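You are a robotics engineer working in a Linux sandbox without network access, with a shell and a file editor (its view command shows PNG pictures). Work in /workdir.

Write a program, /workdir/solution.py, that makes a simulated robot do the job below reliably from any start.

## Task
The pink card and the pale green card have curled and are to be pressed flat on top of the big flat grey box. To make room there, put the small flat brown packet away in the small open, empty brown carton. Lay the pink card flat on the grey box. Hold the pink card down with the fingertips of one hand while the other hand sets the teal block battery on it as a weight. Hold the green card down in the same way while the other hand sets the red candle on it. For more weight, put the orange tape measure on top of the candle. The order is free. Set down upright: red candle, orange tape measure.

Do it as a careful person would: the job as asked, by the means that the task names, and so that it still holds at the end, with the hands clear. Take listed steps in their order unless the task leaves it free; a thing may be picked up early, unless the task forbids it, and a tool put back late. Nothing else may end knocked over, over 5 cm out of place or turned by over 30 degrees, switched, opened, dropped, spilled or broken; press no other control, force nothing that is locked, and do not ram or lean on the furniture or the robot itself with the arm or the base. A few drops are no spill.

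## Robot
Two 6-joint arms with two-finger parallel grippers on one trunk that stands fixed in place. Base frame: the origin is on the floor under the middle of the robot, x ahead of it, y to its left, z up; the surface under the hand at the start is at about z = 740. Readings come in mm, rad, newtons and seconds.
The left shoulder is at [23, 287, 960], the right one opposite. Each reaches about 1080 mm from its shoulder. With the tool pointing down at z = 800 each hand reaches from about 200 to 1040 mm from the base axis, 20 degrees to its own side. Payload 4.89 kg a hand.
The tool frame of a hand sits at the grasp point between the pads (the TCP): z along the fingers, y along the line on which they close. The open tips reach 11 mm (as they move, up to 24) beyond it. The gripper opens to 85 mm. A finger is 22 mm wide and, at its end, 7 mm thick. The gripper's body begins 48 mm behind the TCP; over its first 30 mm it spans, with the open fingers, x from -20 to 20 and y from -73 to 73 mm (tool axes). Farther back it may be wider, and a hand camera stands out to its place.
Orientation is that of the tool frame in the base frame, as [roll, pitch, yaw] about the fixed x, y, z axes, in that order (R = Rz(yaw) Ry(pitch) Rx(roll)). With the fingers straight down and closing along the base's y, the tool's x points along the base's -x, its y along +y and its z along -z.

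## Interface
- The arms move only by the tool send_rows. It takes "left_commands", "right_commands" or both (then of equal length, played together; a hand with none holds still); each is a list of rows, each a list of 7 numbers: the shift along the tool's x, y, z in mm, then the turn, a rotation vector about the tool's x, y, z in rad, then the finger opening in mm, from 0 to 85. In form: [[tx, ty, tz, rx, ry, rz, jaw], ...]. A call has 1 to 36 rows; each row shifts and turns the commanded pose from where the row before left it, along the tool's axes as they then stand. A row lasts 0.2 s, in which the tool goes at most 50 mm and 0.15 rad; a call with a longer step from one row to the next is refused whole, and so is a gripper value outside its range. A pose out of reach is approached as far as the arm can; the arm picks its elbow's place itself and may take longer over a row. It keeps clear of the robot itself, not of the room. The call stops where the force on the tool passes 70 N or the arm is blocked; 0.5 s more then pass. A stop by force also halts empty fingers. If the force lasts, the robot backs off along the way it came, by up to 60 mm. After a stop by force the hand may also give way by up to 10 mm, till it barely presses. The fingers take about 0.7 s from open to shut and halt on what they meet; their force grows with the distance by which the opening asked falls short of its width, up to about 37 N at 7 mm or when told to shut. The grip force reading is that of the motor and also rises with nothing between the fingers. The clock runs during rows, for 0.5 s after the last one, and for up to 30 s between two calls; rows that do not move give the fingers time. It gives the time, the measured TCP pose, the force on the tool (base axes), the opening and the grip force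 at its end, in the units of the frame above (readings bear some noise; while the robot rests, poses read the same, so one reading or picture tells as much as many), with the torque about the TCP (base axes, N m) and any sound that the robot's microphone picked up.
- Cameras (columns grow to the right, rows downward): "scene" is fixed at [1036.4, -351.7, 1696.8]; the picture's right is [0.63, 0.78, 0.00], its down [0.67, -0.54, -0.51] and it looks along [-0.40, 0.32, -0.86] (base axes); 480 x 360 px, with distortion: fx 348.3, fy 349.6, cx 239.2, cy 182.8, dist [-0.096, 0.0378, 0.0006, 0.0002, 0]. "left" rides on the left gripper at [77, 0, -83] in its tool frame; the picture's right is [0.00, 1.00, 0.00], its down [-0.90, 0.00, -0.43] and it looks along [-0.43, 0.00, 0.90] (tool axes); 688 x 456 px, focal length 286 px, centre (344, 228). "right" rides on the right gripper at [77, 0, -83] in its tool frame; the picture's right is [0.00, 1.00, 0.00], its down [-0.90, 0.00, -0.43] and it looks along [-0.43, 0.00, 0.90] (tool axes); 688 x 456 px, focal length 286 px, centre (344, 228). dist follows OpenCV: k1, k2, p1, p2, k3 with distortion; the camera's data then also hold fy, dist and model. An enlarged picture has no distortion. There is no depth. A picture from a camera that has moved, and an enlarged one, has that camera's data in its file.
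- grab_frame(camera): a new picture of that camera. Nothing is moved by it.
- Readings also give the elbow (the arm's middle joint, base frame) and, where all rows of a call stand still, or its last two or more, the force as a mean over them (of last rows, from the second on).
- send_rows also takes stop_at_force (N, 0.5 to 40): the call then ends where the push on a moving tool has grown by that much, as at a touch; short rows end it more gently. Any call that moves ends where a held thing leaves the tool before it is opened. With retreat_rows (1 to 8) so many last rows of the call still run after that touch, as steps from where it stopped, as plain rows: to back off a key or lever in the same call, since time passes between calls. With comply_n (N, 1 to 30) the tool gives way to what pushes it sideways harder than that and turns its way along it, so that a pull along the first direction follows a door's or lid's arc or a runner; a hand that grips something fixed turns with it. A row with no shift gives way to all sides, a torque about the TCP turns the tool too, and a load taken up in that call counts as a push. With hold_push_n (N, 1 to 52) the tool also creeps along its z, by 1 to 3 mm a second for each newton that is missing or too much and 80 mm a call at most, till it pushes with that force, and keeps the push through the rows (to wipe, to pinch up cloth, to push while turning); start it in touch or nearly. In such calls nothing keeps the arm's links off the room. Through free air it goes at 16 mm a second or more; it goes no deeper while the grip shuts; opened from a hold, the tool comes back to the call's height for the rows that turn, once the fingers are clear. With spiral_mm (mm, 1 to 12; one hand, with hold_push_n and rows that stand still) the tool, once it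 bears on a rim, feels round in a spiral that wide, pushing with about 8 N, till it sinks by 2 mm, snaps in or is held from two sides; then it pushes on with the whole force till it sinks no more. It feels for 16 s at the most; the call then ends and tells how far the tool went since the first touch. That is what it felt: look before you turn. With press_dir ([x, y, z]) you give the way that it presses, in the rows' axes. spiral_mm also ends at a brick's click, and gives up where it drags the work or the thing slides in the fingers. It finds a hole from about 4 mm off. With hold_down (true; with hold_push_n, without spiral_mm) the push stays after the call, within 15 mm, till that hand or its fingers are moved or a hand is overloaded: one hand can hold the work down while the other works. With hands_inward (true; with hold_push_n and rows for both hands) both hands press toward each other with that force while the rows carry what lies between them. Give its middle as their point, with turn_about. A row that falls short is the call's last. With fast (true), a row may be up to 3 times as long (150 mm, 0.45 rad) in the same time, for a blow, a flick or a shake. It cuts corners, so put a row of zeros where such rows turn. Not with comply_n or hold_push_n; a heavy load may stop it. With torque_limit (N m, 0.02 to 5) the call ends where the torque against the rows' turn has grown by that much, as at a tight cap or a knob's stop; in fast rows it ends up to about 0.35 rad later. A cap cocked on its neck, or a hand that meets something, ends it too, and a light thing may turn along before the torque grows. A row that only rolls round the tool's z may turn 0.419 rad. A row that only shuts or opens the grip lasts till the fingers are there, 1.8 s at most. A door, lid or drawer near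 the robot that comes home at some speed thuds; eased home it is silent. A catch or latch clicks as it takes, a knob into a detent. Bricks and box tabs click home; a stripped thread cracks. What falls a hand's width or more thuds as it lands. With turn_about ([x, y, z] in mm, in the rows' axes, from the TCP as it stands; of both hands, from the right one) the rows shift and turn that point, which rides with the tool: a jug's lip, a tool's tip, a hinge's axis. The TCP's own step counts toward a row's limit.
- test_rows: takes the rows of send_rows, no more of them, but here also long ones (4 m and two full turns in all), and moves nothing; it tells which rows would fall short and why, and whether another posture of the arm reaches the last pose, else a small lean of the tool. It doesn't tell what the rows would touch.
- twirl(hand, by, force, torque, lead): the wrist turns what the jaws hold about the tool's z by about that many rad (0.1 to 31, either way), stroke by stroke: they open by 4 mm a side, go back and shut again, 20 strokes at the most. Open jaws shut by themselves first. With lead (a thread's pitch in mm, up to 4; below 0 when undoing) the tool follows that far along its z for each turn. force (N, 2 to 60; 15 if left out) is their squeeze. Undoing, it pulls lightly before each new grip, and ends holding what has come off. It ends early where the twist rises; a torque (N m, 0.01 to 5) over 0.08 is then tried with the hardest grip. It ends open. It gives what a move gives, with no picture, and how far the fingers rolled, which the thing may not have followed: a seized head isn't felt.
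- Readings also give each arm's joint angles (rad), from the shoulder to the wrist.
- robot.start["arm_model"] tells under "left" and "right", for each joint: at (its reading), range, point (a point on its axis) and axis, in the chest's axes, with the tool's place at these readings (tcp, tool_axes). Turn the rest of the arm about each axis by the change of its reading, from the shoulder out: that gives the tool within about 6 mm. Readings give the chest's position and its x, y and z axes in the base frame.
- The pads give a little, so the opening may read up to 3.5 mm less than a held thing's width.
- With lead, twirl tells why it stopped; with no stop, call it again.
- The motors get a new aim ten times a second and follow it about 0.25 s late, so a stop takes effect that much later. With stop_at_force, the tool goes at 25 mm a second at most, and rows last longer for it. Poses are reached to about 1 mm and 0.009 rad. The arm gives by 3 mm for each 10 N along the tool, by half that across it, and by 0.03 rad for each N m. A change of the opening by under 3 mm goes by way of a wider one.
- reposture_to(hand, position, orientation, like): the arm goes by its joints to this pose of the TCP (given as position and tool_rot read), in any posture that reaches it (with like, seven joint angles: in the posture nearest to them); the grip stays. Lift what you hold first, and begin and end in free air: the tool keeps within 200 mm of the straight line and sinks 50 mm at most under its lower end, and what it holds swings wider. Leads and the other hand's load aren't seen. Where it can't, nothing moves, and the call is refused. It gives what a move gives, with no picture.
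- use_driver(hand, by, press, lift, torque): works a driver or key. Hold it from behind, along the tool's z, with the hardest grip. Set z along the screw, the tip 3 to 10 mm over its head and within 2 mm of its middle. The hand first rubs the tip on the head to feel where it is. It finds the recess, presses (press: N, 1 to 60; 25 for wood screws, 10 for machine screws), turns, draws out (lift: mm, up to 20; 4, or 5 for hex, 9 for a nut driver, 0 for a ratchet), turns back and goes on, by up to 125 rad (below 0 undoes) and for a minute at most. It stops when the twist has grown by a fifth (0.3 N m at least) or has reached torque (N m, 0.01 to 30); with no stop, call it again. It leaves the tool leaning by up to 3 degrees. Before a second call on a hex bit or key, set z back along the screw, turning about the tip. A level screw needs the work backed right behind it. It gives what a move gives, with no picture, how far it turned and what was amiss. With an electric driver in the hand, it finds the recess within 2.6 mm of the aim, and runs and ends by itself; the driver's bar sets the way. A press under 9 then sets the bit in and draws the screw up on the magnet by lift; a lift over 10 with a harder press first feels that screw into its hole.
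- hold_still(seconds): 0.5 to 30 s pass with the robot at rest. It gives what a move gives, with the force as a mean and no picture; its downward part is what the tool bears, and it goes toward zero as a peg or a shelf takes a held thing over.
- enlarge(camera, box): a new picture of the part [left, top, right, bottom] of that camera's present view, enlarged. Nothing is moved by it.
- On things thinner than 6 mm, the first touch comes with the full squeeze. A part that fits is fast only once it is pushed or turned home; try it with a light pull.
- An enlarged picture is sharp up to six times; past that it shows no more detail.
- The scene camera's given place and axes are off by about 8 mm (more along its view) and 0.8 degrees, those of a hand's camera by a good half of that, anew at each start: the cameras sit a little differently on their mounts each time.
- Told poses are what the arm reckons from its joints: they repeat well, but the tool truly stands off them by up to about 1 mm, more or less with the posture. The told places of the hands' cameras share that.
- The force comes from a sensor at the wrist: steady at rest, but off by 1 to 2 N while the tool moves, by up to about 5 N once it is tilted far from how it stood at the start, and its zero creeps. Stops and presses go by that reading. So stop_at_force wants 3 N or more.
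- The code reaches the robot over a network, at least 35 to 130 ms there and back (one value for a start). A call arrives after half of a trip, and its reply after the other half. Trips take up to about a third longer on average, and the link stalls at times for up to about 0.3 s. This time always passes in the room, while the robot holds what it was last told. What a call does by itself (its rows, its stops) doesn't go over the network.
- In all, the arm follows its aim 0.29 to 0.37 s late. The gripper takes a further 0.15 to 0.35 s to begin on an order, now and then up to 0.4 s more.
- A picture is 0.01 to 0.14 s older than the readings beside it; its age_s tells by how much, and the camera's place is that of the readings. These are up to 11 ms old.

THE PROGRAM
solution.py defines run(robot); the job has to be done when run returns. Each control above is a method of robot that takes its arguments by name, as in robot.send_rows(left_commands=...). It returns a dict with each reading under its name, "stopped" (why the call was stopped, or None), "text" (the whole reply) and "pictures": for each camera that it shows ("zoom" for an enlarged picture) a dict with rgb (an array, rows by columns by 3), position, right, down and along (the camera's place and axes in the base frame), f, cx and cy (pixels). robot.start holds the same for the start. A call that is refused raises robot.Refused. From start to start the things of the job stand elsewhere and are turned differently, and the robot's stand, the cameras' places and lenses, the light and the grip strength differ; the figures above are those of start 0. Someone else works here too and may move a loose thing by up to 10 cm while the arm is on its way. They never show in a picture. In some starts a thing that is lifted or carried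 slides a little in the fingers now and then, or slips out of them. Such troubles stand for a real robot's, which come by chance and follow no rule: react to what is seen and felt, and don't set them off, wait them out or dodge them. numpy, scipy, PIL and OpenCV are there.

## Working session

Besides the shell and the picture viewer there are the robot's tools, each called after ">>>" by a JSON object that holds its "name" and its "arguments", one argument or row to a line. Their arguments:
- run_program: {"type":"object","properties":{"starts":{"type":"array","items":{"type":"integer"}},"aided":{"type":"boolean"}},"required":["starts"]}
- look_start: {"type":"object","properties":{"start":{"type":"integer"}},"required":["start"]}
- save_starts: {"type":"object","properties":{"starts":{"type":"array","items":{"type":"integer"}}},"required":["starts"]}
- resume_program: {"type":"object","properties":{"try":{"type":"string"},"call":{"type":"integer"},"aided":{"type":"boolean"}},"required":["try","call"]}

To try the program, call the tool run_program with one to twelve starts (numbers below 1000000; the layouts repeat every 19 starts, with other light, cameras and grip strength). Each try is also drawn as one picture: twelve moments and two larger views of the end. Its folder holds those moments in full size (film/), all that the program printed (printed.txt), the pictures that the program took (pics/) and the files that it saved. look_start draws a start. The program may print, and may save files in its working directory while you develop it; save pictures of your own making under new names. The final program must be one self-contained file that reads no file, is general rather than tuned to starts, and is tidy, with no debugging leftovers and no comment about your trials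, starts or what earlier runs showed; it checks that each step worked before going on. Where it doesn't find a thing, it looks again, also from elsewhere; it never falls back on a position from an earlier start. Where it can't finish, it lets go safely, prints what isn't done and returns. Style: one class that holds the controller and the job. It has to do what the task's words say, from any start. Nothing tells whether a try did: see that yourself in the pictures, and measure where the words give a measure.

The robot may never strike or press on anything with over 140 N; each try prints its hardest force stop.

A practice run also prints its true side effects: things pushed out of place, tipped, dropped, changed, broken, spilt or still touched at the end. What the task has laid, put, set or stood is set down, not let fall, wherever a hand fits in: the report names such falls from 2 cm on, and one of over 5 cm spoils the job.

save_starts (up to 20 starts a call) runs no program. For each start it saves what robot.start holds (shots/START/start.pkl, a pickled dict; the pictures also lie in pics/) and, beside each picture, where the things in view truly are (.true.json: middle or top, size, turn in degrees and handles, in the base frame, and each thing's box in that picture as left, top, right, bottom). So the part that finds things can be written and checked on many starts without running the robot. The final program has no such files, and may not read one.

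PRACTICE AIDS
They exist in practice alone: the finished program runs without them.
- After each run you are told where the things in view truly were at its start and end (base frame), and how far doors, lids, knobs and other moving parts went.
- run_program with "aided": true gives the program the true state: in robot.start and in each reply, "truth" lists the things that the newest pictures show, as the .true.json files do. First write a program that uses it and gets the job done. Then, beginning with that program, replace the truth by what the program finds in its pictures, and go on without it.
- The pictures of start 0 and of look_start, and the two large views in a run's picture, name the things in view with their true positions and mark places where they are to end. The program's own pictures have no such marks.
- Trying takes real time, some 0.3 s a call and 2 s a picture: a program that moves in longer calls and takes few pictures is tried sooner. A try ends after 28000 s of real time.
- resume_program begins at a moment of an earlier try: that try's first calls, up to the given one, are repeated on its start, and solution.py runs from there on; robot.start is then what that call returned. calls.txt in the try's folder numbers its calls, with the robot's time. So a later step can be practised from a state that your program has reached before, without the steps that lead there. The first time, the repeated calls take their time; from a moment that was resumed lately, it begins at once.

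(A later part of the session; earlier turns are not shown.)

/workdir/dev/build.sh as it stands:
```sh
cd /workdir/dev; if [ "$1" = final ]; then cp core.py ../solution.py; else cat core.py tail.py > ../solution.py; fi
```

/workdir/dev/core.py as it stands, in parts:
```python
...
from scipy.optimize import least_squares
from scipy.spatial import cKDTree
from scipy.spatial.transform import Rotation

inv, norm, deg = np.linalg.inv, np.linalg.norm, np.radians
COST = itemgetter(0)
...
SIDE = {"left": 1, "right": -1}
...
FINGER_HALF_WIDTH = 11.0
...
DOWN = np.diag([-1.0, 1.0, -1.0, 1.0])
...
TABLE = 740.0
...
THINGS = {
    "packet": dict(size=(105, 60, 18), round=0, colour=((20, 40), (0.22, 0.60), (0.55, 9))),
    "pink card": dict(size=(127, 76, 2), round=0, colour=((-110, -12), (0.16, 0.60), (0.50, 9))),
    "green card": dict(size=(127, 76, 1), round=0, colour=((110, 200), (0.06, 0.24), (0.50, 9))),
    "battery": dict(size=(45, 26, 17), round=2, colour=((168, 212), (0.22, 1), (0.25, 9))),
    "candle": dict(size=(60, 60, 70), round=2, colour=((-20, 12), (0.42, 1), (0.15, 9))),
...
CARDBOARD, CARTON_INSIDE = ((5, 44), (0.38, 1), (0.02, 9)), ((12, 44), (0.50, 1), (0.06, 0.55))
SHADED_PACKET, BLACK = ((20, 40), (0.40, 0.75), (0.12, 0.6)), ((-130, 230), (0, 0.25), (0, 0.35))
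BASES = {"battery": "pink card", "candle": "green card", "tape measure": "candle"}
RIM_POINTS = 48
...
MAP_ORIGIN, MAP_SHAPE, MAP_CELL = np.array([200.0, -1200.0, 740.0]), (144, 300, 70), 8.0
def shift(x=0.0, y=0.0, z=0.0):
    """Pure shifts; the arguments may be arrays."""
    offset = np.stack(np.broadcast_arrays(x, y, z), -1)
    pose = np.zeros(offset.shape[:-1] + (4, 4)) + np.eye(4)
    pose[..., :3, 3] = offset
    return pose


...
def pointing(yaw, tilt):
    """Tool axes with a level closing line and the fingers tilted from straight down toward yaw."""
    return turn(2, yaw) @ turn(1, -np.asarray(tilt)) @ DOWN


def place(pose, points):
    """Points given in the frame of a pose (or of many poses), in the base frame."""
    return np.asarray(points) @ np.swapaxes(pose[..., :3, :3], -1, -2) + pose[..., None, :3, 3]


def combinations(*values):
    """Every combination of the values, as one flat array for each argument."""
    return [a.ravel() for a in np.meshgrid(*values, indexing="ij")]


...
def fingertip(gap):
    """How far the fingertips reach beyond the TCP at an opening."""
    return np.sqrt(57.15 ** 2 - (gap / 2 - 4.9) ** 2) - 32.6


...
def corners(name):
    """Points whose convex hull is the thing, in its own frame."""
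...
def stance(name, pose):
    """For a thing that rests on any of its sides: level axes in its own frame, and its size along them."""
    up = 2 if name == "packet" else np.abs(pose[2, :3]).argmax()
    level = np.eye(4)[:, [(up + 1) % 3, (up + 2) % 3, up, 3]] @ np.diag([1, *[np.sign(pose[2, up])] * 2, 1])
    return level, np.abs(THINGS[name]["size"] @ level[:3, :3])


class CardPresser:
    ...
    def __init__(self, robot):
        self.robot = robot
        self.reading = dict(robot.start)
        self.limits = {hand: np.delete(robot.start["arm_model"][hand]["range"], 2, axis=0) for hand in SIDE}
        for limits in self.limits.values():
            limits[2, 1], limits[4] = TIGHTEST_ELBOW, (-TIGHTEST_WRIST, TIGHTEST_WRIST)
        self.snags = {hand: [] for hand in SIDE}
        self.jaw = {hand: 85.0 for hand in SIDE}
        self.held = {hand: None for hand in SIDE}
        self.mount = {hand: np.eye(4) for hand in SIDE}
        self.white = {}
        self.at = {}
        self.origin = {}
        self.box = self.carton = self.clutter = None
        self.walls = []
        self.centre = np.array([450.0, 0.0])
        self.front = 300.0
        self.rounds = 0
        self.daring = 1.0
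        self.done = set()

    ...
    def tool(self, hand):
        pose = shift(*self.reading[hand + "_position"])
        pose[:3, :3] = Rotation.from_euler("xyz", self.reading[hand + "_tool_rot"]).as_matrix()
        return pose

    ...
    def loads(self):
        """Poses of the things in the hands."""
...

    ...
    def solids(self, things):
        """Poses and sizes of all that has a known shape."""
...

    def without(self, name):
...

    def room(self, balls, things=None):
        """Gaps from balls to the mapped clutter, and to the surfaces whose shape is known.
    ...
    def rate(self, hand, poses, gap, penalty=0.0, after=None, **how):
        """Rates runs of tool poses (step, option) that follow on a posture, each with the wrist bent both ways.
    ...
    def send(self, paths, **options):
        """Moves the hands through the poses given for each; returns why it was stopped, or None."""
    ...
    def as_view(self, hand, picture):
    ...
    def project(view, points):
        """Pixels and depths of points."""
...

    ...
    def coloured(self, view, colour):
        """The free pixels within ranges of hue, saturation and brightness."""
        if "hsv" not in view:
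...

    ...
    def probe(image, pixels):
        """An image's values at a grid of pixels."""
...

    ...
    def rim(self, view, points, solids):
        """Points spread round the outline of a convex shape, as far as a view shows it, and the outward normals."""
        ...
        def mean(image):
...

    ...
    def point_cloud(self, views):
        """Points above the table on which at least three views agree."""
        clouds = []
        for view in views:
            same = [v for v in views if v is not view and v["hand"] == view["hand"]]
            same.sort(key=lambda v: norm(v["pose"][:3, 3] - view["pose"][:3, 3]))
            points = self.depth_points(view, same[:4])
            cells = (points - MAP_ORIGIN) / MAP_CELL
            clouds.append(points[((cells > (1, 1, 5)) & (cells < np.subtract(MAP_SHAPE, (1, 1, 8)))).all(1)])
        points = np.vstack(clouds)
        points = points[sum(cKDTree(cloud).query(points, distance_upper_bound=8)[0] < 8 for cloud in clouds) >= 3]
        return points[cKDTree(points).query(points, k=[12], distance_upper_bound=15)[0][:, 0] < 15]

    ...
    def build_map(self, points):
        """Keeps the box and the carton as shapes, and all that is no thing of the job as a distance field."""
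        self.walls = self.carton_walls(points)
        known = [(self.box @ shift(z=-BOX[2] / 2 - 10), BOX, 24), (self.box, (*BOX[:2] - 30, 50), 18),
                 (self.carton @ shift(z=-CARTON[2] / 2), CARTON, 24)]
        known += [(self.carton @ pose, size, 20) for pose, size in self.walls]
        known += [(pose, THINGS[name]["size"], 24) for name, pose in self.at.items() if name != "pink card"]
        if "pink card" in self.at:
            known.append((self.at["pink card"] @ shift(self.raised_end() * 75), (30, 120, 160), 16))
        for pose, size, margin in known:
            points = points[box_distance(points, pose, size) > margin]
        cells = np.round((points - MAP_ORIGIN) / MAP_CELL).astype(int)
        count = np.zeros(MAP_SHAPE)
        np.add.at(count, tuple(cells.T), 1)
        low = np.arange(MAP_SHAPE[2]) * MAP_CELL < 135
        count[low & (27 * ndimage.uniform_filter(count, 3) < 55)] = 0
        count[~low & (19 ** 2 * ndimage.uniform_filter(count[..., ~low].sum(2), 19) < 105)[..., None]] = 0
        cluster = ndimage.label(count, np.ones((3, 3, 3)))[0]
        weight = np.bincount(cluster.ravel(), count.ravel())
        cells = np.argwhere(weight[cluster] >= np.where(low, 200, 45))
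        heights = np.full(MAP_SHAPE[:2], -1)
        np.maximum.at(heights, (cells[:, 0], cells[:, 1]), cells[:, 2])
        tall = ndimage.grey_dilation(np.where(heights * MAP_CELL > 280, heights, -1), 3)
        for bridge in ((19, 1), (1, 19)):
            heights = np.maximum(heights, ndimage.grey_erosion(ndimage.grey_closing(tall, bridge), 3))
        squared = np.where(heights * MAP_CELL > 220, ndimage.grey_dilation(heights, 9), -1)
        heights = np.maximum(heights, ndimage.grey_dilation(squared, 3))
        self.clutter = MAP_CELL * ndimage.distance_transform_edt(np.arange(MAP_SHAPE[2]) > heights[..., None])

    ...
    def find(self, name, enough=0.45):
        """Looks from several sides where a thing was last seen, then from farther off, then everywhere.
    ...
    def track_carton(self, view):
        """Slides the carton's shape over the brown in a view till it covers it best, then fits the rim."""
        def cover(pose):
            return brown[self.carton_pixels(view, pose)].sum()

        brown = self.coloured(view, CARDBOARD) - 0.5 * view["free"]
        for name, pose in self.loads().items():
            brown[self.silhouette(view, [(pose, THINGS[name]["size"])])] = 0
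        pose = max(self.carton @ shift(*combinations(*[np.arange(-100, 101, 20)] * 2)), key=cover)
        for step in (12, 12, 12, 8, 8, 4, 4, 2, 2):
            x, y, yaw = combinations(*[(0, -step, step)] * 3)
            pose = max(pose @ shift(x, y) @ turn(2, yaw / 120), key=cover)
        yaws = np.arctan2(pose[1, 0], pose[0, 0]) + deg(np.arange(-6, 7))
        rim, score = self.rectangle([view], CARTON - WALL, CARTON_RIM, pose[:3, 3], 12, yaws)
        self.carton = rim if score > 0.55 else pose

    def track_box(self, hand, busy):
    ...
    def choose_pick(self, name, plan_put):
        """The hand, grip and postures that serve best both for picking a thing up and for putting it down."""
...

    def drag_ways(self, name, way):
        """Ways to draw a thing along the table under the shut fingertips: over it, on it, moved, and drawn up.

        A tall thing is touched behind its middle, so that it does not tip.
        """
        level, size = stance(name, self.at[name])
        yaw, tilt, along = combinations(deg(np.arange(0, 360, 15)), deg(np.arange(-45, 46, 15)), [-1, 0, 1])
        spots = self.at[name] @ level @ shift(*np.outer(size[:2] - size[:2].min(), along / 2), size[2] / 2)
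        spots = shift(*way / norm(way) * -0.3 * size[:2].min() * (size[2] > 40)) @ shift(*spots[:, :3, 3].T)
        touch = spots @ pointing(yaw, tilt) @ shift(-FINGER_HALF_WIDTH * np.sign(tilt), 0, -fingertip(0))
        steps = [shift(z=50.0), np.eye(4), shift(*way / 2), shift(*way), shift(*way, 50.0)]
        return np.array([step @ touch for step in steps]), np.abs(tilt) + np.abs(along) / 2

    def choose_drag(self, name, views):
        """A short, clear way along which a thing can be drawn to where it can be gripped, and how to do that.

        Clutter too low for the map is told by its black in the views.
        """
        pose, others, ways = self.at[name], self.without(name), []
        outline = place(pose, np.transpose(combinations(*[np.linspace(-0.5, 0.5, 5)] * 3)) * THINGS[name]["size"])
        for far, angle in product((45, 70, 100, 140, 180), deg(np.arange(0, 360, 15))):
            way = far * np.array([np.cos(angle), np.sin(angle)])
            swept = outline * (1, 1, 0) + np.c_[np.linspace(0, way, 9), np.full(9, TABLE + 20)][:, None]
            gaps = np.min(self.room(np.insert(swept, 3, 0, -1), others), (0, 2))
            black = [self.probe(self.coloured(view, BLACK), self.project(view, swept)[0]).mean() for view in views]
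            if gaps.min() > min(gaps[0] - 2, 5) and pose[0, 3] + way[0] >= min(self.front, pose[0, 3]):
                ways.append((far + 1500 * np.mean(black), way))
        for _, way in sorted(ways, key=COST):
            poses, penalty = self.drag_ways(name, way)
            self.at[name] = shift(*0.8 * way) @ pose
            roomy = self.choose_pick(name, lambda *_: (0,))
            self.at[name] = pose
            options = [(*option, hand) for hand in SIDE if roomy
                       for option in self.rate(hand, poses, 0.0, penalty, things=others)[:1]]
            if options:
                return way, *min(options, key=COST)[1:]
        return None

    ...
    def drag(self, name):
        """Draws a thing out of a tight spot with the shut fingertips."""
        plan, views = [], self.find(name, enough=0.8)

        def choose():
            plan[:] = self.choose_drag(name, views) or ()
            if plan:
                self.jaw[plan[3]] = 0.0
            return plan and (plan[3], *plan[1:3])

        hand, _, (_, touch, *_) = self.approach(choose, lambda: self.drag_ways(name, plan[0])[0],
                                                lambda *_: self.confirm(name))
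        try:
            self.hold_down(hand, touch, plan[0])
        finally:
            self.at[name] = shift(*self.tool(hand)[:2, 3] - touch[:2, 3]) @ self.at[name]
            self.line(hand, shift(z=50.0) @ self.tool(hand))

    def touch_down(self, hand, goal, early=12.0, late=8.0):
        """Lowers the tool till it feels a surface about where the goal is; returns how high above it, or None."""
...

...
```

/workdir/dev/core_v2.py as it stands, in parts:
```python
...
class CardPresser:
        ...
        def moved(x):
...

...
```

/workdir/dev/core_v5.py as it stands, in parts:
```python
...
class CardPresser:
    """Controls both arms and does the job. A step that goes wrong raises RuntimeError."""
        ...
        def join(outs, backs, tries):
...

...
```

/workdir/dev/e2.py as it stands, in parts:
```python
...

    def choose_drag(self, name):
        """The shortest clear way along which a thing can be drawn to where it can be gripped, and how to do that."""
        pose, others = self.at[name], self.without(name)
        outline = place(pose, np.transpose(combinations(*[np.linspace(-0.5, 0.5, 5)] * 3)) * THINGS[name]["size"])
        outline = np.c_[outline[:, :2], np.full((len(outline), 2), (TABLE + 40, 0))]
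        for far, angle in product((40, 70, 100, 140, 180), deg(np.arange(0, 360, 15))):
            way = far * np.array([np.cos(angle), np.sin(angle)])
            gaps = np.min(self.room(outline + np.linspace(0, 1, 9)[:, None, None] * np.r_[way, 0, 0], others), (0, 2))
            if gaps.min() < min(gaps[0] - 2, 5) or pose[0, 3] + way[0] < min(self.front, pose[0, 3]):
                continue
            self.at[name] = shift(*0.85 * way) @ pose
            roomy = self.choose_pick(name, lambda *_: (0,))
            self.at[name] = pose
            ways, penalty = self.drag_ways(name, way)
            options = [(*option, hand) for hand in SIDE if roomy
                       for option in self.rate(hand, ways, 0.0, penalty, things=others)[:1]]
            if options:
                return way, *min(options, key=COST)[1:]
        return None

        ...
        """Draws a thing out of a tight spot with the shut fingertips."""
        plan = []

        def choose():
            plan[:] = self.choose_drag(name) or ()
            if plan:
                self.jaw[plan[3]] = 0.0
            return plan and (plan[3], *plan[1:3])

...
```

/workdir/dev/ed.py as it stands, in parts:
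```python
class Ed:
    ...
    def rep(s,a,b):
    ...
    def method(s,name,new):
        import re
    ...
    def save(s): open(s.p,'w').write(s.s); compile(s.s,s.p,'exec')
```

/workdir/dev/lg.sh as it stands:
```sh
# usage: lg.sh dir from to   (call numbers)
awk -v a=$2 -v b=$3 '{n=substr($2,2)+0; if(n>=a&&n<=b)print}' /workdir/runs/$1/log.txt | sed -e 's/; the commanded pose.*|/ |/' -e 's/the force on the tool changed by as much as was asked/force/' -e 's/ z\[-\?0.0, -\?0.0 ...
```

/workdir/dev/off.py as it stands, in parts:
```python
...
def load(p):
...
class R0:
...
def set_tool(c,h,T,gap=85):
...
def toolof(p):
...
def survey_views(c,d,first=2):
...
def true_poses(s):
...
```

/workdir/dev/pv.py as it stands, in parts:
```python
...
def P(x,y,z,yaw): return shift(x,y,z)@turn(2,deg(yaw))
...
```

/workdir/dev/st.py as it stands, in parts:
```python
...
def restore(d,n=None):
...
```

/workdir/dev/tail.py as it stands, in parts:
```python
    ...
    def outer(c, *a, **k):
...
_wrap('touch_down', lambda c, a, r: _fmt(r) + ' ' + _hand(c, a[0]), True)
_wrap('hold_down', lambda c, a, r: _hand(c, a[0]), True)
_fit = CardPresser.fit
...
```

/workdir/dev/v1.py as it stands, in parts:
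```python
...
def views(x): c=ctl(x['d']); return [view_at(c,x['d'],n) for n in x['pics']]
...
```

View /workdir/runs/014_start82/film.png

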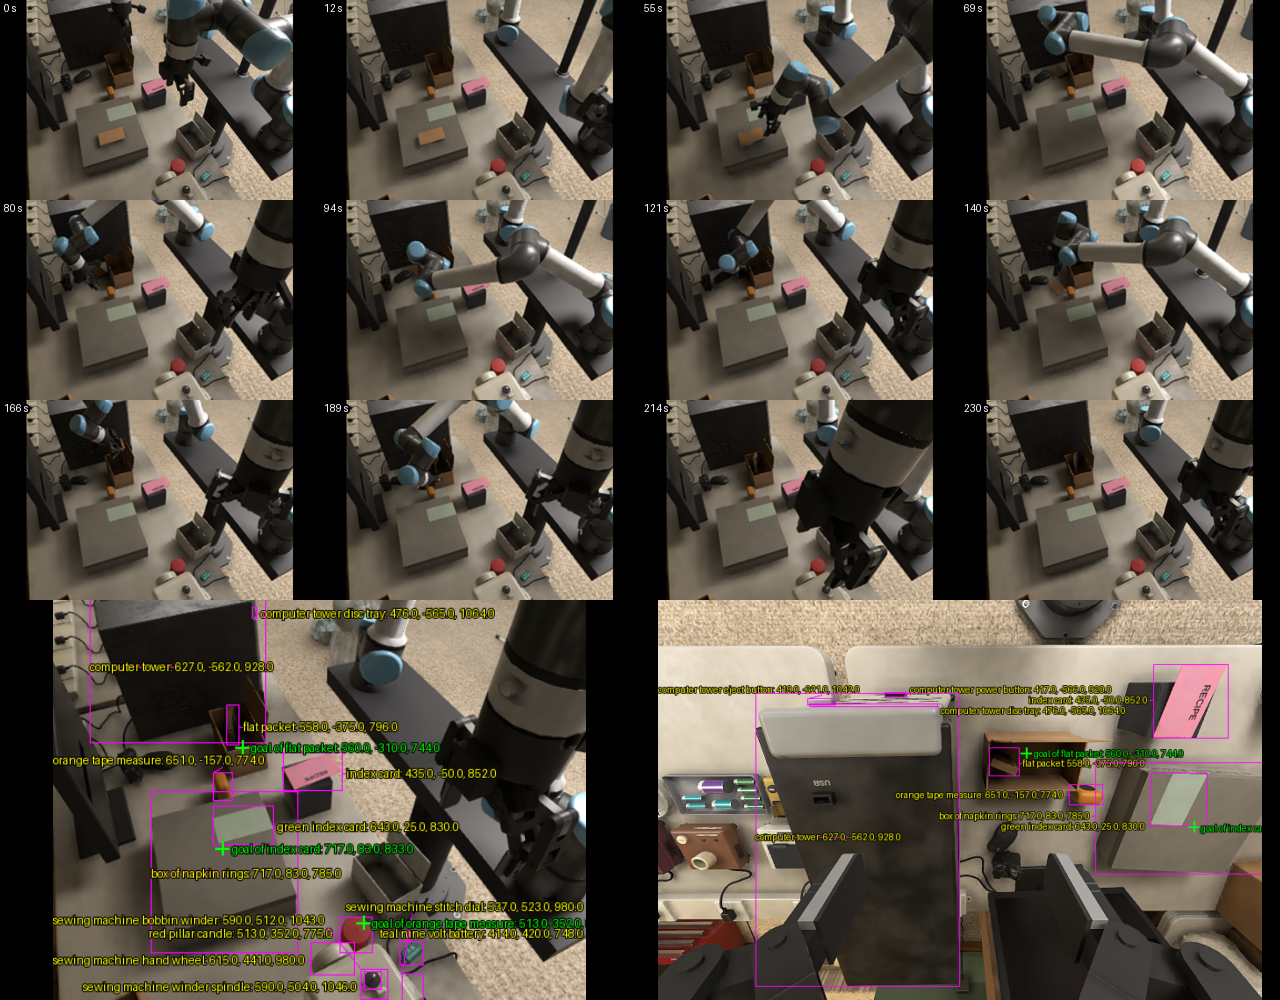

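```bash
cd /workdir/dev; ls ../runs/014_start82/pics | grep png | head -40 | tr '\n' ' '; head -50 ../runs/014_start82/calls.txt | tail -12
```

```text
052_left.png 053_right.png 056_left.png 057_right.png 059_right.png 064_left.png 066_right.png 068_left.png 072_right.png 074_right.png 077_left.png 078_right.png 087_right.png 091_left.png 095_left.png 096_right.png 103_right.png 105_right.png 107_right.png 109_right.png 115_right.png 117_right.png 120_right.png 122_right.png 127_left.png 128_right.png 130_left.png 131_right.png 133_left.png 134_right.png 136_left.png 137_right.png 139_left.png 140_right.png 143_left.png 144_right.png 146_left.png 147_right.png 149_left.png 150_right.png 39 60.3 s send_rows
40 62.1 s send_rows
41 68.6 s send_rows
42 75.1 s send_rows
43 78.6 s send_rows
44 78.7 s grab_frame
45 78.8 s grab_frame
46 80.4 s hold_still
47 80.5 s grab_frame
48 80.6 s grab_frame
49 84.7 s send_rows
50 84.8 s grab_frame
```

```bash
cd /workdir/dev; python3 -c "
import cv2,numpy as np
ims=[cv2.imread('../runs/014_start82/pics/%s.png'%n) for n in ('059_right','074_right','078_right','087_right','091_left','120_right')]
ims=[cv2.resize(np.clip(i*1.5,0,255).astype(np.uint8),None,fx=.75,fy=.75) for i in ims]
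cv2.imwrite('a.png',np.vstack([np.hstack(ims[:3]),np.hstack(ims[3:])]))"
```

```text
(no output)
```

View /workdir/dev/a.png

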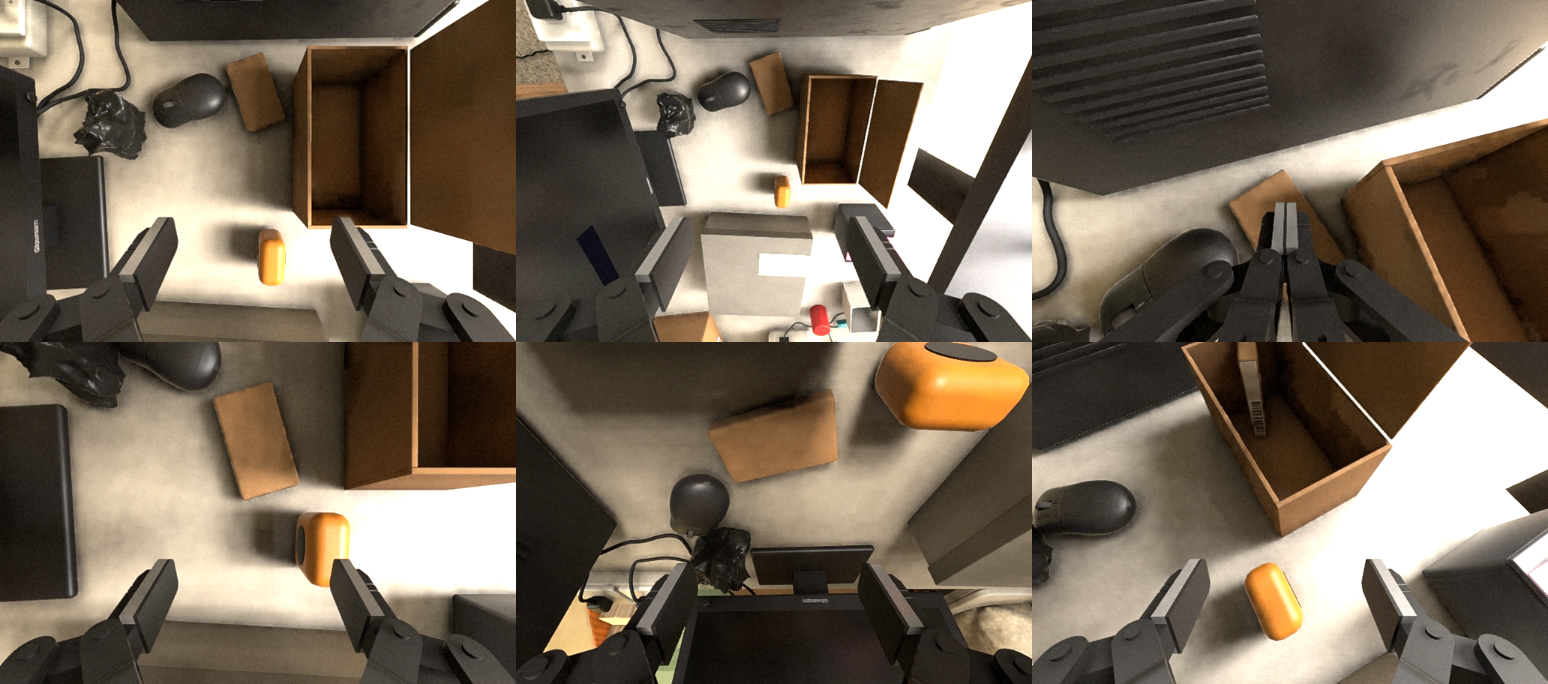

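```bash
cd /workdir/dev; python3 - <<'E'
from off import *
import re
for d in sorted(glob.glob('../runs/01[13]_*')):
    s=int(d.split('start')[-1]); T=true_poses(s)['carton'][:2,3]; L=open(d+'/log.txt').read()
    f=lambda m:(np.array(json.loads(m[0]))[:2]-T).round().astype(int).tolist()+[(int(m[1]))%180-90]
    print(s,f(re.findall(r' carton<(\[.*?\]) y(-?\d+)',L)[0]),*[f(m) for m in re.findall(r'=track_carton <(\[.*?\]) y(-?\d+)',L)])
E
```

```text
58 [2, -4, 0] [6, -2, 0] [-6, 2, 0]
59 [0, -2, 0] [0, -4, 0] [2, 0, -2]
61 [-4, -2, 0] [0, 0, 0]
62 [4, -2, 0] [-2, 2, 0] [0, -5, 0] [0, -5, 0] [1, 1, 0]
64 [2, -4, 0] [-2, 0, 0] [-2, 0, 0] [0, 4, 0]
65 [0, -2, 0] [-2, 0, 0] [-2, 2, 0]
66 [2, -2, 0] [-2, 0, 0] [-2, 0, 0]
68 [2, -4, 0] [0, -4, 0] [2, 4, -2]
69 [2, -2, 0] [0, -6, 0] [0, 2, 0]
70 [2, 0, 0]
71 [-4, 0, 0] [-4, 2, 0] [0, 0, -1]
73 [2, -2, 0] [2, 0, 0] [-6, 4, 0]
76 [2, -2, 0] [-2, -2, 0] [-2, 0, 0]
79 [0, -2, 0] [-2, 0, 0] [-2, 2, 0]
81 [4, -4, 0] [0, -6, 0] [2, 0, -3]
82 [2, -4, 0]
84 [2, -2, 0] [0, 0, 0] [0, 2, 0]
86 [2, -2, 0] [2, -2, 1] [0, 2, 0]
87 [2, -2, 0] [-2, 0, 0] [-4, 0, 0]
89 [0, 0, 0] [-2, 2, 0] [-2, 2, 0]
91 [2, 0, 0] [-2, 2, 0] [-6, -2, 0]
92 [2, -2, 0] [-4, -6, 0] [-4, 0, 0] [-4, 0, 0] [-8, -1, 0]
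93 [2, 0, 0] [-2, 0, 0] [0, 2, 0]
94 [2, 0, 0] [-2, 0, 0] [-2, 0, 0]
```

```bash
cd /workdir/dev; cat > e5.py <<'E'
from ed import *
e=Ed()
e.rep('''        self.carton = rim if score > 0.55 else pose
''','''        pose = rim if score > 0.55 else pose
        if norm(pose[:3, 3] - self.carton[:3, 3]) > 15:
            self.carton = pose
''')
e.rep('''"""Slides the carton's shape over the brown in a view till it covers it best, then fits the rim."""''','''"""Slides the carton's shape over the brown in a view and fits its rim, to see whether it has been moved."""''')
e.method('drag_ways','''
    def drag_ways(self, name, track):
        """Ways to draw a thing along a track under the shut fingertips: over it, on it, moved, and drawn up.

        A tall thing is touched behind its middle, so that it does not tip.
        """
        level, size = stance(name, self.at[name])
        yaw, tilt, along = combinations(deg(np.arange(0, 360, 15)), deg(np.arange(-45, 46, 15)), [-1, 0, 1])
        spots = self.at[name] @ level @ shift(*np.outer(size[:2] - size[:2].min(), along / 2), size[2] / 2)
        behind = shift(*-0.3 * size[:2].min() * (size[2] > 40) * track[-1] / norm(track[-1]))
        touch = shift(*spots[:, :3, 3].T) @ pointing(yaw, tilt)
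        touch = behind @ touch @ shift(-FINGER_HALF_WIDTH * np.sign(tilt), 0, -fingertip(0))
        steps = [shift(z=50.0), *shift(*track[np.linspace(0, len(track) - 1, 4, dtype=int)].T), shift(*track[-1], 50.0)]
        return np.array([step @ touch for step in steps]), np.abs(tilt) + np.abs(along) / 2

    def tracks(self, name, views):
        """Runs of level shifts along which a thing can slide over the table, the shortest and clearest first.

        Clutter too low for the map is told by its black in the views.
        """
        pose, steps = self.at[name], np.arange(-21, 22)
        outline = place(pose, np.transpose(combinations(*[np.linspace(-0.5, 0.5, 5)] * 3)) * THINGS[name]["size"])
        points = outline * (1, 1, 0) + np.transpose(combinations(10 * steps, 10 * steps, TABLE + 20))[:, None]
        gaps = np.min(self.room(np.insert(points, 3, 0, -1), self.without(name)), (0, 2))
        black = np.mean([self.probe(self.coloured(view, BLACK), self.project(view, points)[0]) for view in views], (0, 2))
        middle = len(gaps) // 2
        blocked = (gaps < min(gaps[middle] - 3, 5)) | (points[..., 0].mean(1) < min(self.front, pose[0, 3] - 5))
        costs = np.where(blocked, np.inf, 1 + 100 * black)
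        cells = np.transpose(combinations(steps, steps))
        a, b = cKDTree(cells).query_pairs(1.5, output_type="ndarray").T
        graph = coo_matrix(((costs[a] + costs[b]) * norm(cells[a] - cells[b], axis=1), (a, b)), (len(cells),) * 2)
        totals, before = dijkstra(graph, directed=False, indices=middle, return_predecessors=True)
        for end in totals.argsort()[1:np.isfinite(totals).sum()]:
            track = [end]
            while track[0] != middle:
                track.insert(0, before[track[0]])
            if not (cells[end] % 3).any():
                yield 10.0 * cells[track]
''')
e.method('choose_drag','''
    def choose_drag(self, name, views):
        """The first track that brings a thing to where it can be gripped, and the hand, option and postures for it."""
        pose = self.at[name]
        for track in self.tracks(name, views):
            poses, penalty = self.drag_ways(name, track)
            self.at[name] = shift(*track[-1]) @ pose
            roomy = self.choose_pick(name, lambda *_: (0,))
            self.at[name] = pose
            options = [(cost, hand, *way) for hand in SIDE if roomy
                       for cost, *way in self.rate(hand, poses, 0.0, penalty, things=self.without(name))[:1]]
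            if options:
                return track, *min(options, key=COST)[1:]
        return ()
''')
e.rep('''            plan[:] = self.choose_drag(name, views) or ()
            if plan:
                self.jaw[plan[3]] = 0.0
            return plan and (plan[3], *plan[1:3])
''','''            plan[:] = self.choose_drag(name, views)
            if plan:
                self.jaw[plan[1]] = 0.0
            return plan[1:]
''')
e.method('hold_down','''
    def hold_down(self, hand, touch, track=((0, 0),)):
        """Presses the fingertips on what lies under them, draws them along a level track, and keeps that push."""
        height = self.touch_down(hand, touch, early=8.0)
        if height is None or abs(height) > 7:
            raise RuntimeError("the fingertips did not come down where they should")
        self.send({hand: shift(*np.r_[np.zeros((5, 2)), track].T) @ self.tool(hand)}, hold_push_n=7, hold_down=True,
                  press_dir=(-self.tool(hand)[2, :3]).tolist())
''')
e.rep('''from scipy.spatial import cKDTree
''','''from scipy.sparse import coo_matrix
from scipy.sparse.csgraph import dijkstra
from scipy.spatial import cKDTree
''')
e.save()
E
python3 e5.py; cat > q82c.py <<'E'
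from pv import *
d='../runs/013_start82'; c=restore(d); c.origin['packet']=c.at['packet']; c.at['packet']=P(673.3,-390.7,749,109)
V=[]
for n in ('068_left','072_right','074_right'):
    p=load('../runs/014_start82/pics/'+n); h=n[4:]; set_tool(c,'left',P(400,500,1200,0)@DOWN); set_tool(c,'right',P(400,-500,1300,0)@DOWN); set_tool(c,h,toolof(p)); V.append(c.as_view(h,p))
t=time.time(); r=c.choose_drag('packet',V); print(time.time()-t,r[0].tolist(),r[1])
ims=[]
for v in V:
    im=v['rgb'][:,:,::-1].copy(); im[c.coloured(v,BLACK)>0]=(255,0,0)
    for w in r[0][::2]: cv2.polylines(im,[cv2.convexHull(c.project(v,place(shift(*w)@c.at['packet'],corners('packet')))[0].astype(np.int32))],True,(0,255,0),1)
    ims.append(im[:330,100:560])
cv2.imwrite('a.png',np.hstack(ims))
E
python3 q82c.py
```

```text
0.3994624614715576 [[0.0, 0.0], [0.0, 10.0], [10.0, 20.0], [20.0, 30.0], [30.0, 40.0], [30.0, 50.0], [30.0, 60.0]] right
```

View /workdir/dev/a.png

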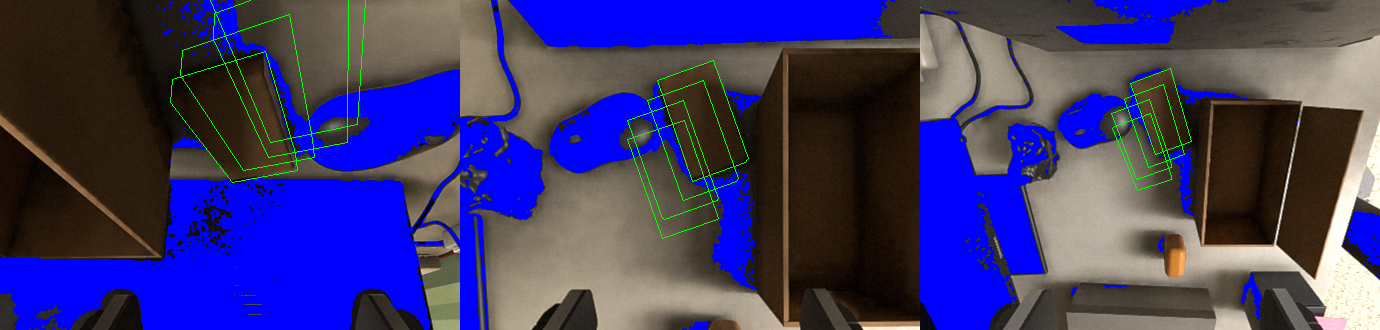

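```bash
cd /workdir/dev; cat > low.py <<'E'
from st import *
ims=[]
for d in ('../runs/013_start82','../runs/013_start93','../runs/013_start84'):
    c=restore(d); V=survey_views(c,d)
    old=S.MAP_ORIGIN.copy(); S.MAP_ORIGIN[2]-=28; P=c.point_cloud(V); S.MAP_ORIGIN[:]=old
    pickle.dump(P,open('low%s.pkl'%d[-2:],'wb'))
    cx,cy=true_poses(int(d[-2:]))['pink card'][:2,3]
    im=np.zeros((350,650,3),np.uint8)
    Q=P[P[:,2]<790]; Q=Q[Q[:,2].argsort()]
    col=cv2.applyColorMap(np.clip((Q[:,2]-740)*5,0,255).astype(np.uint8)[:,None],cv2.COLORMAP_TURBO)[:,0]
    ij=((Q[:,:2]-(cx-120,cy-600))/2).astype(int); ok=((ij>=0)&(ij<(350,650))).all(1); im[ij[ok,0],ij[ok,1]]=col[ok]
    for p,z in c.solids(c.at):
        R=place(p,np.array(list(product((-.5,.5),repeat=3)))*z)[:,:2]; R=((R-(cx-120,cy-600))/2)[:,::-1]
        cv2.polylines(im,[cv2.convexHull(R.astype(np.int32))],True,(255,255,255),1)
    ims.append(im)
cv2.imwrite('a.png',cv2.resize(np.vstack(ims),None,fx=1.3,fy=1.3))
E
python3 low.py
```

```text
(no output)
```

View /workdir/dev/a.png

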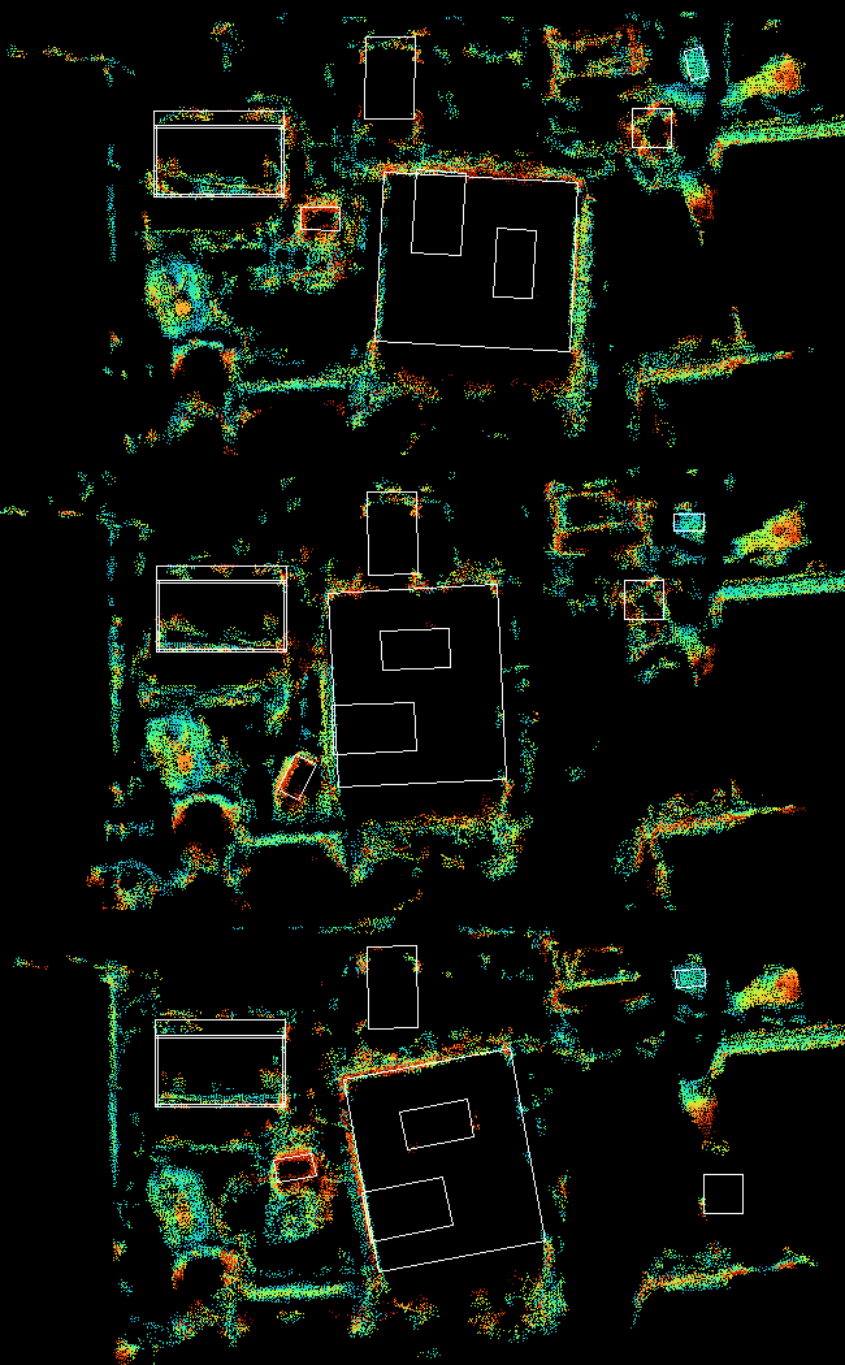

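```bash
cd /workdir/dev; cat > e6.py <<'E'
from ed import *
e=Ed()
e.rep('''SHADED_PACKET, BLACK = ((20, 40), (0.40, 0.75), (0.12, 0.6)), ((-130, 230), (0, 0.25), (0, 0.35))
''','''SHADED_PACKET = ((20, 40), (0.40, 0.75), (0.12, 0.6))
''')
e.rep("(cells > (1, 1, 5))","(cells > 1.5)")
e.rep('''        """Keeps the box and the carton as shapes, and all that is no thing of the job as a distance field."""
''','''        """Keeps the box and the carton as shapes, and all that is no thing of the job as a distance field.

        What is too low to tell from shadows is kept only as a density of litter.
        """
''')
e.rep('''        np.add.at(count, tuple(cells.T), 1)
''','''        np.add.at(count, tuple(cells.T), 1)
        self.litter = ndimage.uniform_filter(count[..., :6].sum(2), 3)
        count[..., :5] = 0
''')
e.rep("self.box = self.carton = self.clutter = None","self.box = self.carton = self.clutter = self.litter = None")
e.rep('''    def tracks(self, name, views):
        """Runs of level shifts along which a thing can slide over the table, the shortest and clearest first.

        Clutter too low for the map is told by its black in the views.
        """
''','''    def tracks(self, name):
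        """Runs of level shifts along which a thing can slide over the table, the shortest and clearest first."""
''')
e.rep('''        black = np.mean([self.probe(self.coloured(view, BLACK), self.project(view, points)[0]) for view in views], (0, 2))
''','''        litter = ndimage.map_coordinates(self.litter, ((points - MAP_ORIGIN) / MAP_CELL).T[:2], order=1)
''')
e.rep("1 + 100 * black)","1 + ((litter / 5) ** 4).mean(0))")
e.rep("def choose_drag(self, name, views):","def choose_drag(self, name):")
e.rep("self.tracks(name, views)","self.tracks(name)")
e.rep("self.choose_drag(name, views)","self.choose_drag(name)")
e.rep("plan, views = [], self.find(name, enough=0.8)","plan = []")
e.save()
E
python3 e6.py; cat > q82c.py <<'E'
from pv import *
d='../runs/013_start82'; c=restore(d); c.build_map(pickle.load(open('low82.pkl','rb'))); c.origin['packet']=c.at['packet']; c.at['packet']=P(673.3,-390.7,749,109)
print(c.litter[56:76,94:124].round().astype(int))
V=[]
for n in ('072_right',):
    p=load('../runs/014_start82/pics/'+n); h=n[4:]; set_tool(c,'left',P(400,500,1200,0)@DOWN); set_tool(c,'right',P(400,-500,1300,0)@DOWN); set_tool(c,h,toolof(p)); V.append(c.as_view(h,p))
t=time.time(); r=c.choose_drag('packet'); print(time.time()-t,r[0].tolist(),r[1])
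ims=[]
for v in V:
    im=v['rgb'][:,:,::-1].copy()
    for w in r[0][::2]: cv2.polylines(im,[cv2.convexHull(c.project(v,place(shift(*w)@c.at['packet'],corners('packet')))[0].astype(np.int32))],True,(0,255,0),1)
    ims.append(im[:330,100:560])
cv2.imwrite('a.png',np.hstack(ims))
E
python3 q82c.py
```

```text
[[ 0  0  2  2  2  0  0  0  0  0  0  0  0  0  0  0  0  0  0  0  0  0  0  0  0  1  2  3  3  2]
 [ 0  0  3  4  4  0  0  0  0  0  0  0  0  0  0  0  0  0  0  0  0  0  0  1  1  2  5  7  7  4]
 [ 0  1  4  5  5  2  2  2  2  2  2  2  2  2  2  2  2  2  1  1  1  1  1  2  3  5  8 10  9  5]
 [ 0  1  5  6  7  4  3  2  2  2  2  2  3  4  4  3  2  2  2  3  4  4  2  2  4  5  7  8  8  4]
 [ 0  1  4  6  8  5  4  3  2  2  2  3  5  8  8  5  3  3  4  5  5  5  4  4  6  6  6  6  7  5]
 [ 0  1  4  7  8  6  3  1  0  0  0  2  5  7  8  6  4  4  5  6  6  6  6  6  7  6  5  6  7  8]
 [ 0  0  3  5  6  5  3  1  1  1  1  2  4  6  6  6  5  4  4  4  3  3  4  6  6  5  5  6  8  7]
 [ 0  0  2  3  5  4  4  3  3  3  2  2  2  3  3  4  4  4  3  2  1  2  2  3  2  2  4  6  6  5]
 [ 0  0  1  2  4  4  4  4  7  8  6  4  2  2  2  1  1  1  0  0  0  0  0  0  0  0  3  4  4  2]
 [ 0  0  1  4  7  8  7  9 11 14 13 10  7  4  2  1  0  0  0  0  0  0  1  2  3  3  6  6  5  4]
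 [ 0  0  1  7 12 14 11 10 14 18 19 17 13  9  5  2  0  1  1  1  0  0  1  3  5  7  8  8  7  6]
 [ 0  0  2  9 16 19 14 11 14 19 22 22 18 14  8  3  1  1  2  3  2  1  1  4  7  9 12 12 11  8]
 [ 0  0  3 12 20 22 16 10 13 19 22 23 19 16  9  5  2  2  4  5  3  1  0  3  5  8 11 13 11  8]
 [ 0  0  4 13 22 23 17 12 15 18 20 22 20 17 10  5  2  2  5  5  4  1  1  2  4  7 11 12 10  6]
 [ 0  0  4 13 23 24 19 14 15 14 15 18 20 19 12  6  4  3  5  4  2  0  1  2  2  5  7  7  5  2]
 [ 0  0  4 12 22 24 21 16 14 11 11 15 19 19 12  7  5  3  3  2  1  0  0  1  1  2  3  3  2  0]
 [ 0  0  3 10 18 21 19 13 13 12 14 16 19 18 13 10  8  6  2  1  0  0  0  0  0  0  0  0  0  0]
 [ 0  0  2  6 13 15 16 12 16 18 21 19 17 14 12 13 12  9  3  0  0  0  0  0  0  0  0  0  0  0]
 [ 0  0  1  3  7 11 13 14 18 21 23 18 14 13 13 16 15 12  5  2  0  0  0  0  0  0  0  0  0  0]
 [ 0  0  0  1  3  8 14 19 20 19 17 14 12 12 14 16 14 11  7  4  2  0  0  0  0  0  0  0  0  0]]
0.4052722454071045 [[0.0, 0.0], [0.0, 10.0], [0.0, 20.0], [0.0, 30.0], [0.0, 40.0], [0.0, 50.0], [0.0, 60.0], [0.0, 70.0], [0.0, 80.0], [10.0, 90.0], [20.0, 100.0], [30.0, 110.0], [30.0, 120.0]] right
```

```bash
cd /workdir/dev; cat > cmp.py <<'E'
from st import *
import core_v5
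for s in (82,93,84):
    d='../runs/013_start%d'%s; c=restore(d)
    o=core_v5.CardPresser(R0(0)); o.__dict__.update(c.__dict__); o.build_map(pickle.load(open('clouds/013_start%d.pkl'%s,'rb')).astype(float)); H0=(o.clutter==0).sum(2)
    c.build_map(pickle.load(open('low%d.pkl'%s,'rb'))); H=(c.clutter==0).sum(2)
    cx,cy=true_poses(s)['pink card'][:2,3]
    lab,n=ndimage.label(H!=H0); out=[]
    for k in range(1,n+1):
        ij=np.argwhere(lab==k); p=ij.mean(0)*8+MAP_ORIGIN[:2]-(cx,cy)
        if p[0]<640 and abs(p[1]-100)<900 and len(ij)>3: out.append('%s h%d>%d n%d'%(p.round().astype(int).tolist(),H0[lab==k].max()*8,H[lab==k].max()*8,len(ij)))
    print(s,' | '.join(out))
    if s==82:
        D=pickle.load(open(d+'/state33.pkl','rb')); D['litter']=c.litter.astype(np.float16).astype(np.float32); pickle.dump(D,open(d+'/state33.pkl','wb'))
E
python3 cmp.py
```

```text
82 [-1, 612] h0>56 n20
93 [-2, 614] h0>56 n20 | [258, -111] h456>0 n23 | [456, 459] h504>280 n41 | [563, 754] h0>88 n8
84 [-2, 613] h0>56 n22 | [373, 79] h488>0 n50
```

```bash
cd /workdir/dev; python3 resume.py 013_start82 "c.origin['packet']=c.at['packet']; c.at['packet']=shift(665.7,-235.1,749); due=c.due; c.due=lambda n: n=='packet' and due(n); c.inspect=lambda:None; c.find('packet',0.8)"
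```

```text
(no output)
```

>>> {"name": "resume_program", "arguments": {
  "try": "013_start82",
  "call": 41
}}

```text
start 82: the program ran to its end; ended at 110 s after 13 calls; force stops 0; side effects: none; picture: runs/015_start82/film.png
truly, at the start (base frame, mm): flat packet middle [721.0, 143.0, 839.0], turned 176.0 degrees; small brown carton inside top [560.0, -310.0, 744.0], turned 0.0 degrees; index card middle [435.0, -50.0, 852.0], turned 0.0 degrees; box of napkin rings middle [717.0, 83.0, 785.0], turned -94.0 degrees; teal nine volt battery middle [414.0, 420.0, 748.0], turned 14.0 degrees; green index card middle [643.0, 25.0, 830.0], turned 176.0 degrees; red pillar candle middle [513.0, 352.0, 775.0], turned 138.0 degrees; orange tape measure middle [651.0, -157.0, 774.0], turned -2.0 degrees; sewing machine hand wheel middle [615.0, 441.0, 980.0], turned to -0.0 degrees (shut 0.0, open 360.0); sewing machine winder spindle middle [590.0, 504.0, 1046.0], turned to -0.0 degrees (shut 0.0, open 360.0); sewing machine bobbin winder middle [590.0, 512.0, 1043.0], slid to 0.0 (shut 0.0, open 12.0); small brown carton left flap middle [496.0, -310.0, 885.0], turned to 100.1 degrees (shut 0.0, open 150.0); recipe tin lid middle [445.0, -50.0, 843.0], turned to -0.0 degrees (shut 0.0, open 100.0); small white box front flap middle [350.0, 259.0, 864.0], turned to 92.0 degrees (shut 0.0, open 150.0); sewing machine stitch dial middle [537.0, 523.0, 980.0], turned to 0.0 degrees (shut 0.0, open 144.0); sewing machine reverse button middle [547.0, 481.0, 875.0], slid to -0.0 (shut 0.0, open 3.0)
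truly, at the end (base frame, mm): flat packet middle [545.0, -300.0, 793.0], turned 180.0 degrees; small brown carton inside top [560.0, -310.0, 744.0], turned 0.0 degrees; index card middle [435.0, -50.0, 852.0], turned 0.0 degrees; box of napkin rings middle [717.0, 83.0, 785.0], turned -94.0 degrees; teal nine volt battery middle [414.0, 420.0, 748.0], turned 14.0 degrees; green index card middle [643.0, 25.0, 830.0], turned 176.0 degrees; red pillar candle middle [513.0, 352.0, 775.0], turned 138.0 degrees; orange tape measure middle [651.0, -157.0, 774.0], turned -2.0 degrees; computer tower disc tray middle [476.0, -565.0, 1064.0], slid to 0.0 (shut 0.0, open 140.0); sewing machine winder spindle middle [590.0, 504.0, 1046.0], turned to -0.0 degrees (shut 0.0, open 360.0); sewing machine bobbin winder middle [590.0, 512.0, 1043.0], slid to 0.0 (shut 0.0, open 12.0); computer tower eject button middle [419.0, -621.0, 1042.0], slid to -0.0 (shut 0.0, open 3.0); sewing machine stitch dial middle [537.0, 523.0, 980.0], turned to 0.0 degrees (shut 0.0, open 144.0); sewing machine hand wheel middle [615.0, 441.0, 980.0], turned to -0.0 degrees (shut 0.0, open 360.0); computer tower power button middle [417.0, -566.0, 920.0], slid to -0.0 (shut 0.0, open 3.0); small brown carton left flap middle [495.0, -310.0, 885.0], turned to 100.1 degrees (shut 0.0, open 150.0)
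truly, parts that move: sewing machine hand wheel turns from 0 (shut) to 360 (open) degrees: -0 at the start, -0 to -0 on the way, -0 at the end; sewing machine winder spindle turns from 0 (shut) to 360 (open) degrees: -0 at the start, -0 to -0 on the way, -0 at the end; sewing machine bobbin winder slides from 0 (shut) to 12 (open) mm: 0 at the start, 0 to 0 on the way, 0 at the end; small brown carton left flap turns from 0 (shut) to 150 (open) degrees: 100.1 at the start, 100.1 to 100.1 on the way, 100.1 at the end; recipe tin lid turns from 0 (shut) to 100 (open) degrees: -0 at the start, -0 to -0 on the way, -0 at the end; small white box front flap turns from 0 (shut) to 150 (open) degrees: 92 at the start, 92 to 92 on the way, 92 at the end; sewing machine stitch dial turns from 0 (shut) to 144 (open) degrees: 0 at the start, 0 to 0 on the way, 0 at the end; sewing machine reverse button slides from 0 (shut) to 3 (open) mm: -0 at the start, -0 to -0 on the way, -0 at the end
Not in place: pink card, battery, candle, tape measure
```

```bash
cd /workdir/dev; bash lg.sh 015_start82 0 400 150 | grep -v make_way
```

```text
#0 find packet 0.80
#1 stop: None | ['heard: thud']
#2 =travel right <[666.1, -128.9, 860.9] y-90 z[0, -0.43, -0.9]> gap 85.0 q[ 0.39 0.69 1.4 1.91 1.98 -1.14]
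#3 =track packet False <[665.7, -235.1, 749] y0> [-0.00]
#5 =travel left <[662.7, -184.7, 875.6] y-90 z[-0, 0, -1]> gap 85.0 q[0.63 1. 0.75 1.75 1.57 2.19]
#6 =track packet False <[665.7, -235.1, 749] y0> [-0.00]
#8 =travel right <[640.2, -192.1, 975.2] y120 z[0.21, -0.37, -0.9]> gap 85.0 q[0.32 0.36 1.66 2.12 2. 1.35]
#9 =track packet True <[536.6, -241.6, 749] y-179> [0.18]
#10 =travel right <[447.8, -242.4, 1056.8] y-180 z[0.42, 0, -0.91]> gap 85.0 q[ 0.14 -0.38 2.26 2.32 1.63 0.13]
#11 =track packet True <[558.5, -241.4, 749] y180> [0.35]
#11 work_on packet . 0
#11 stow_packet
#13 end cpu 4.083918006
```

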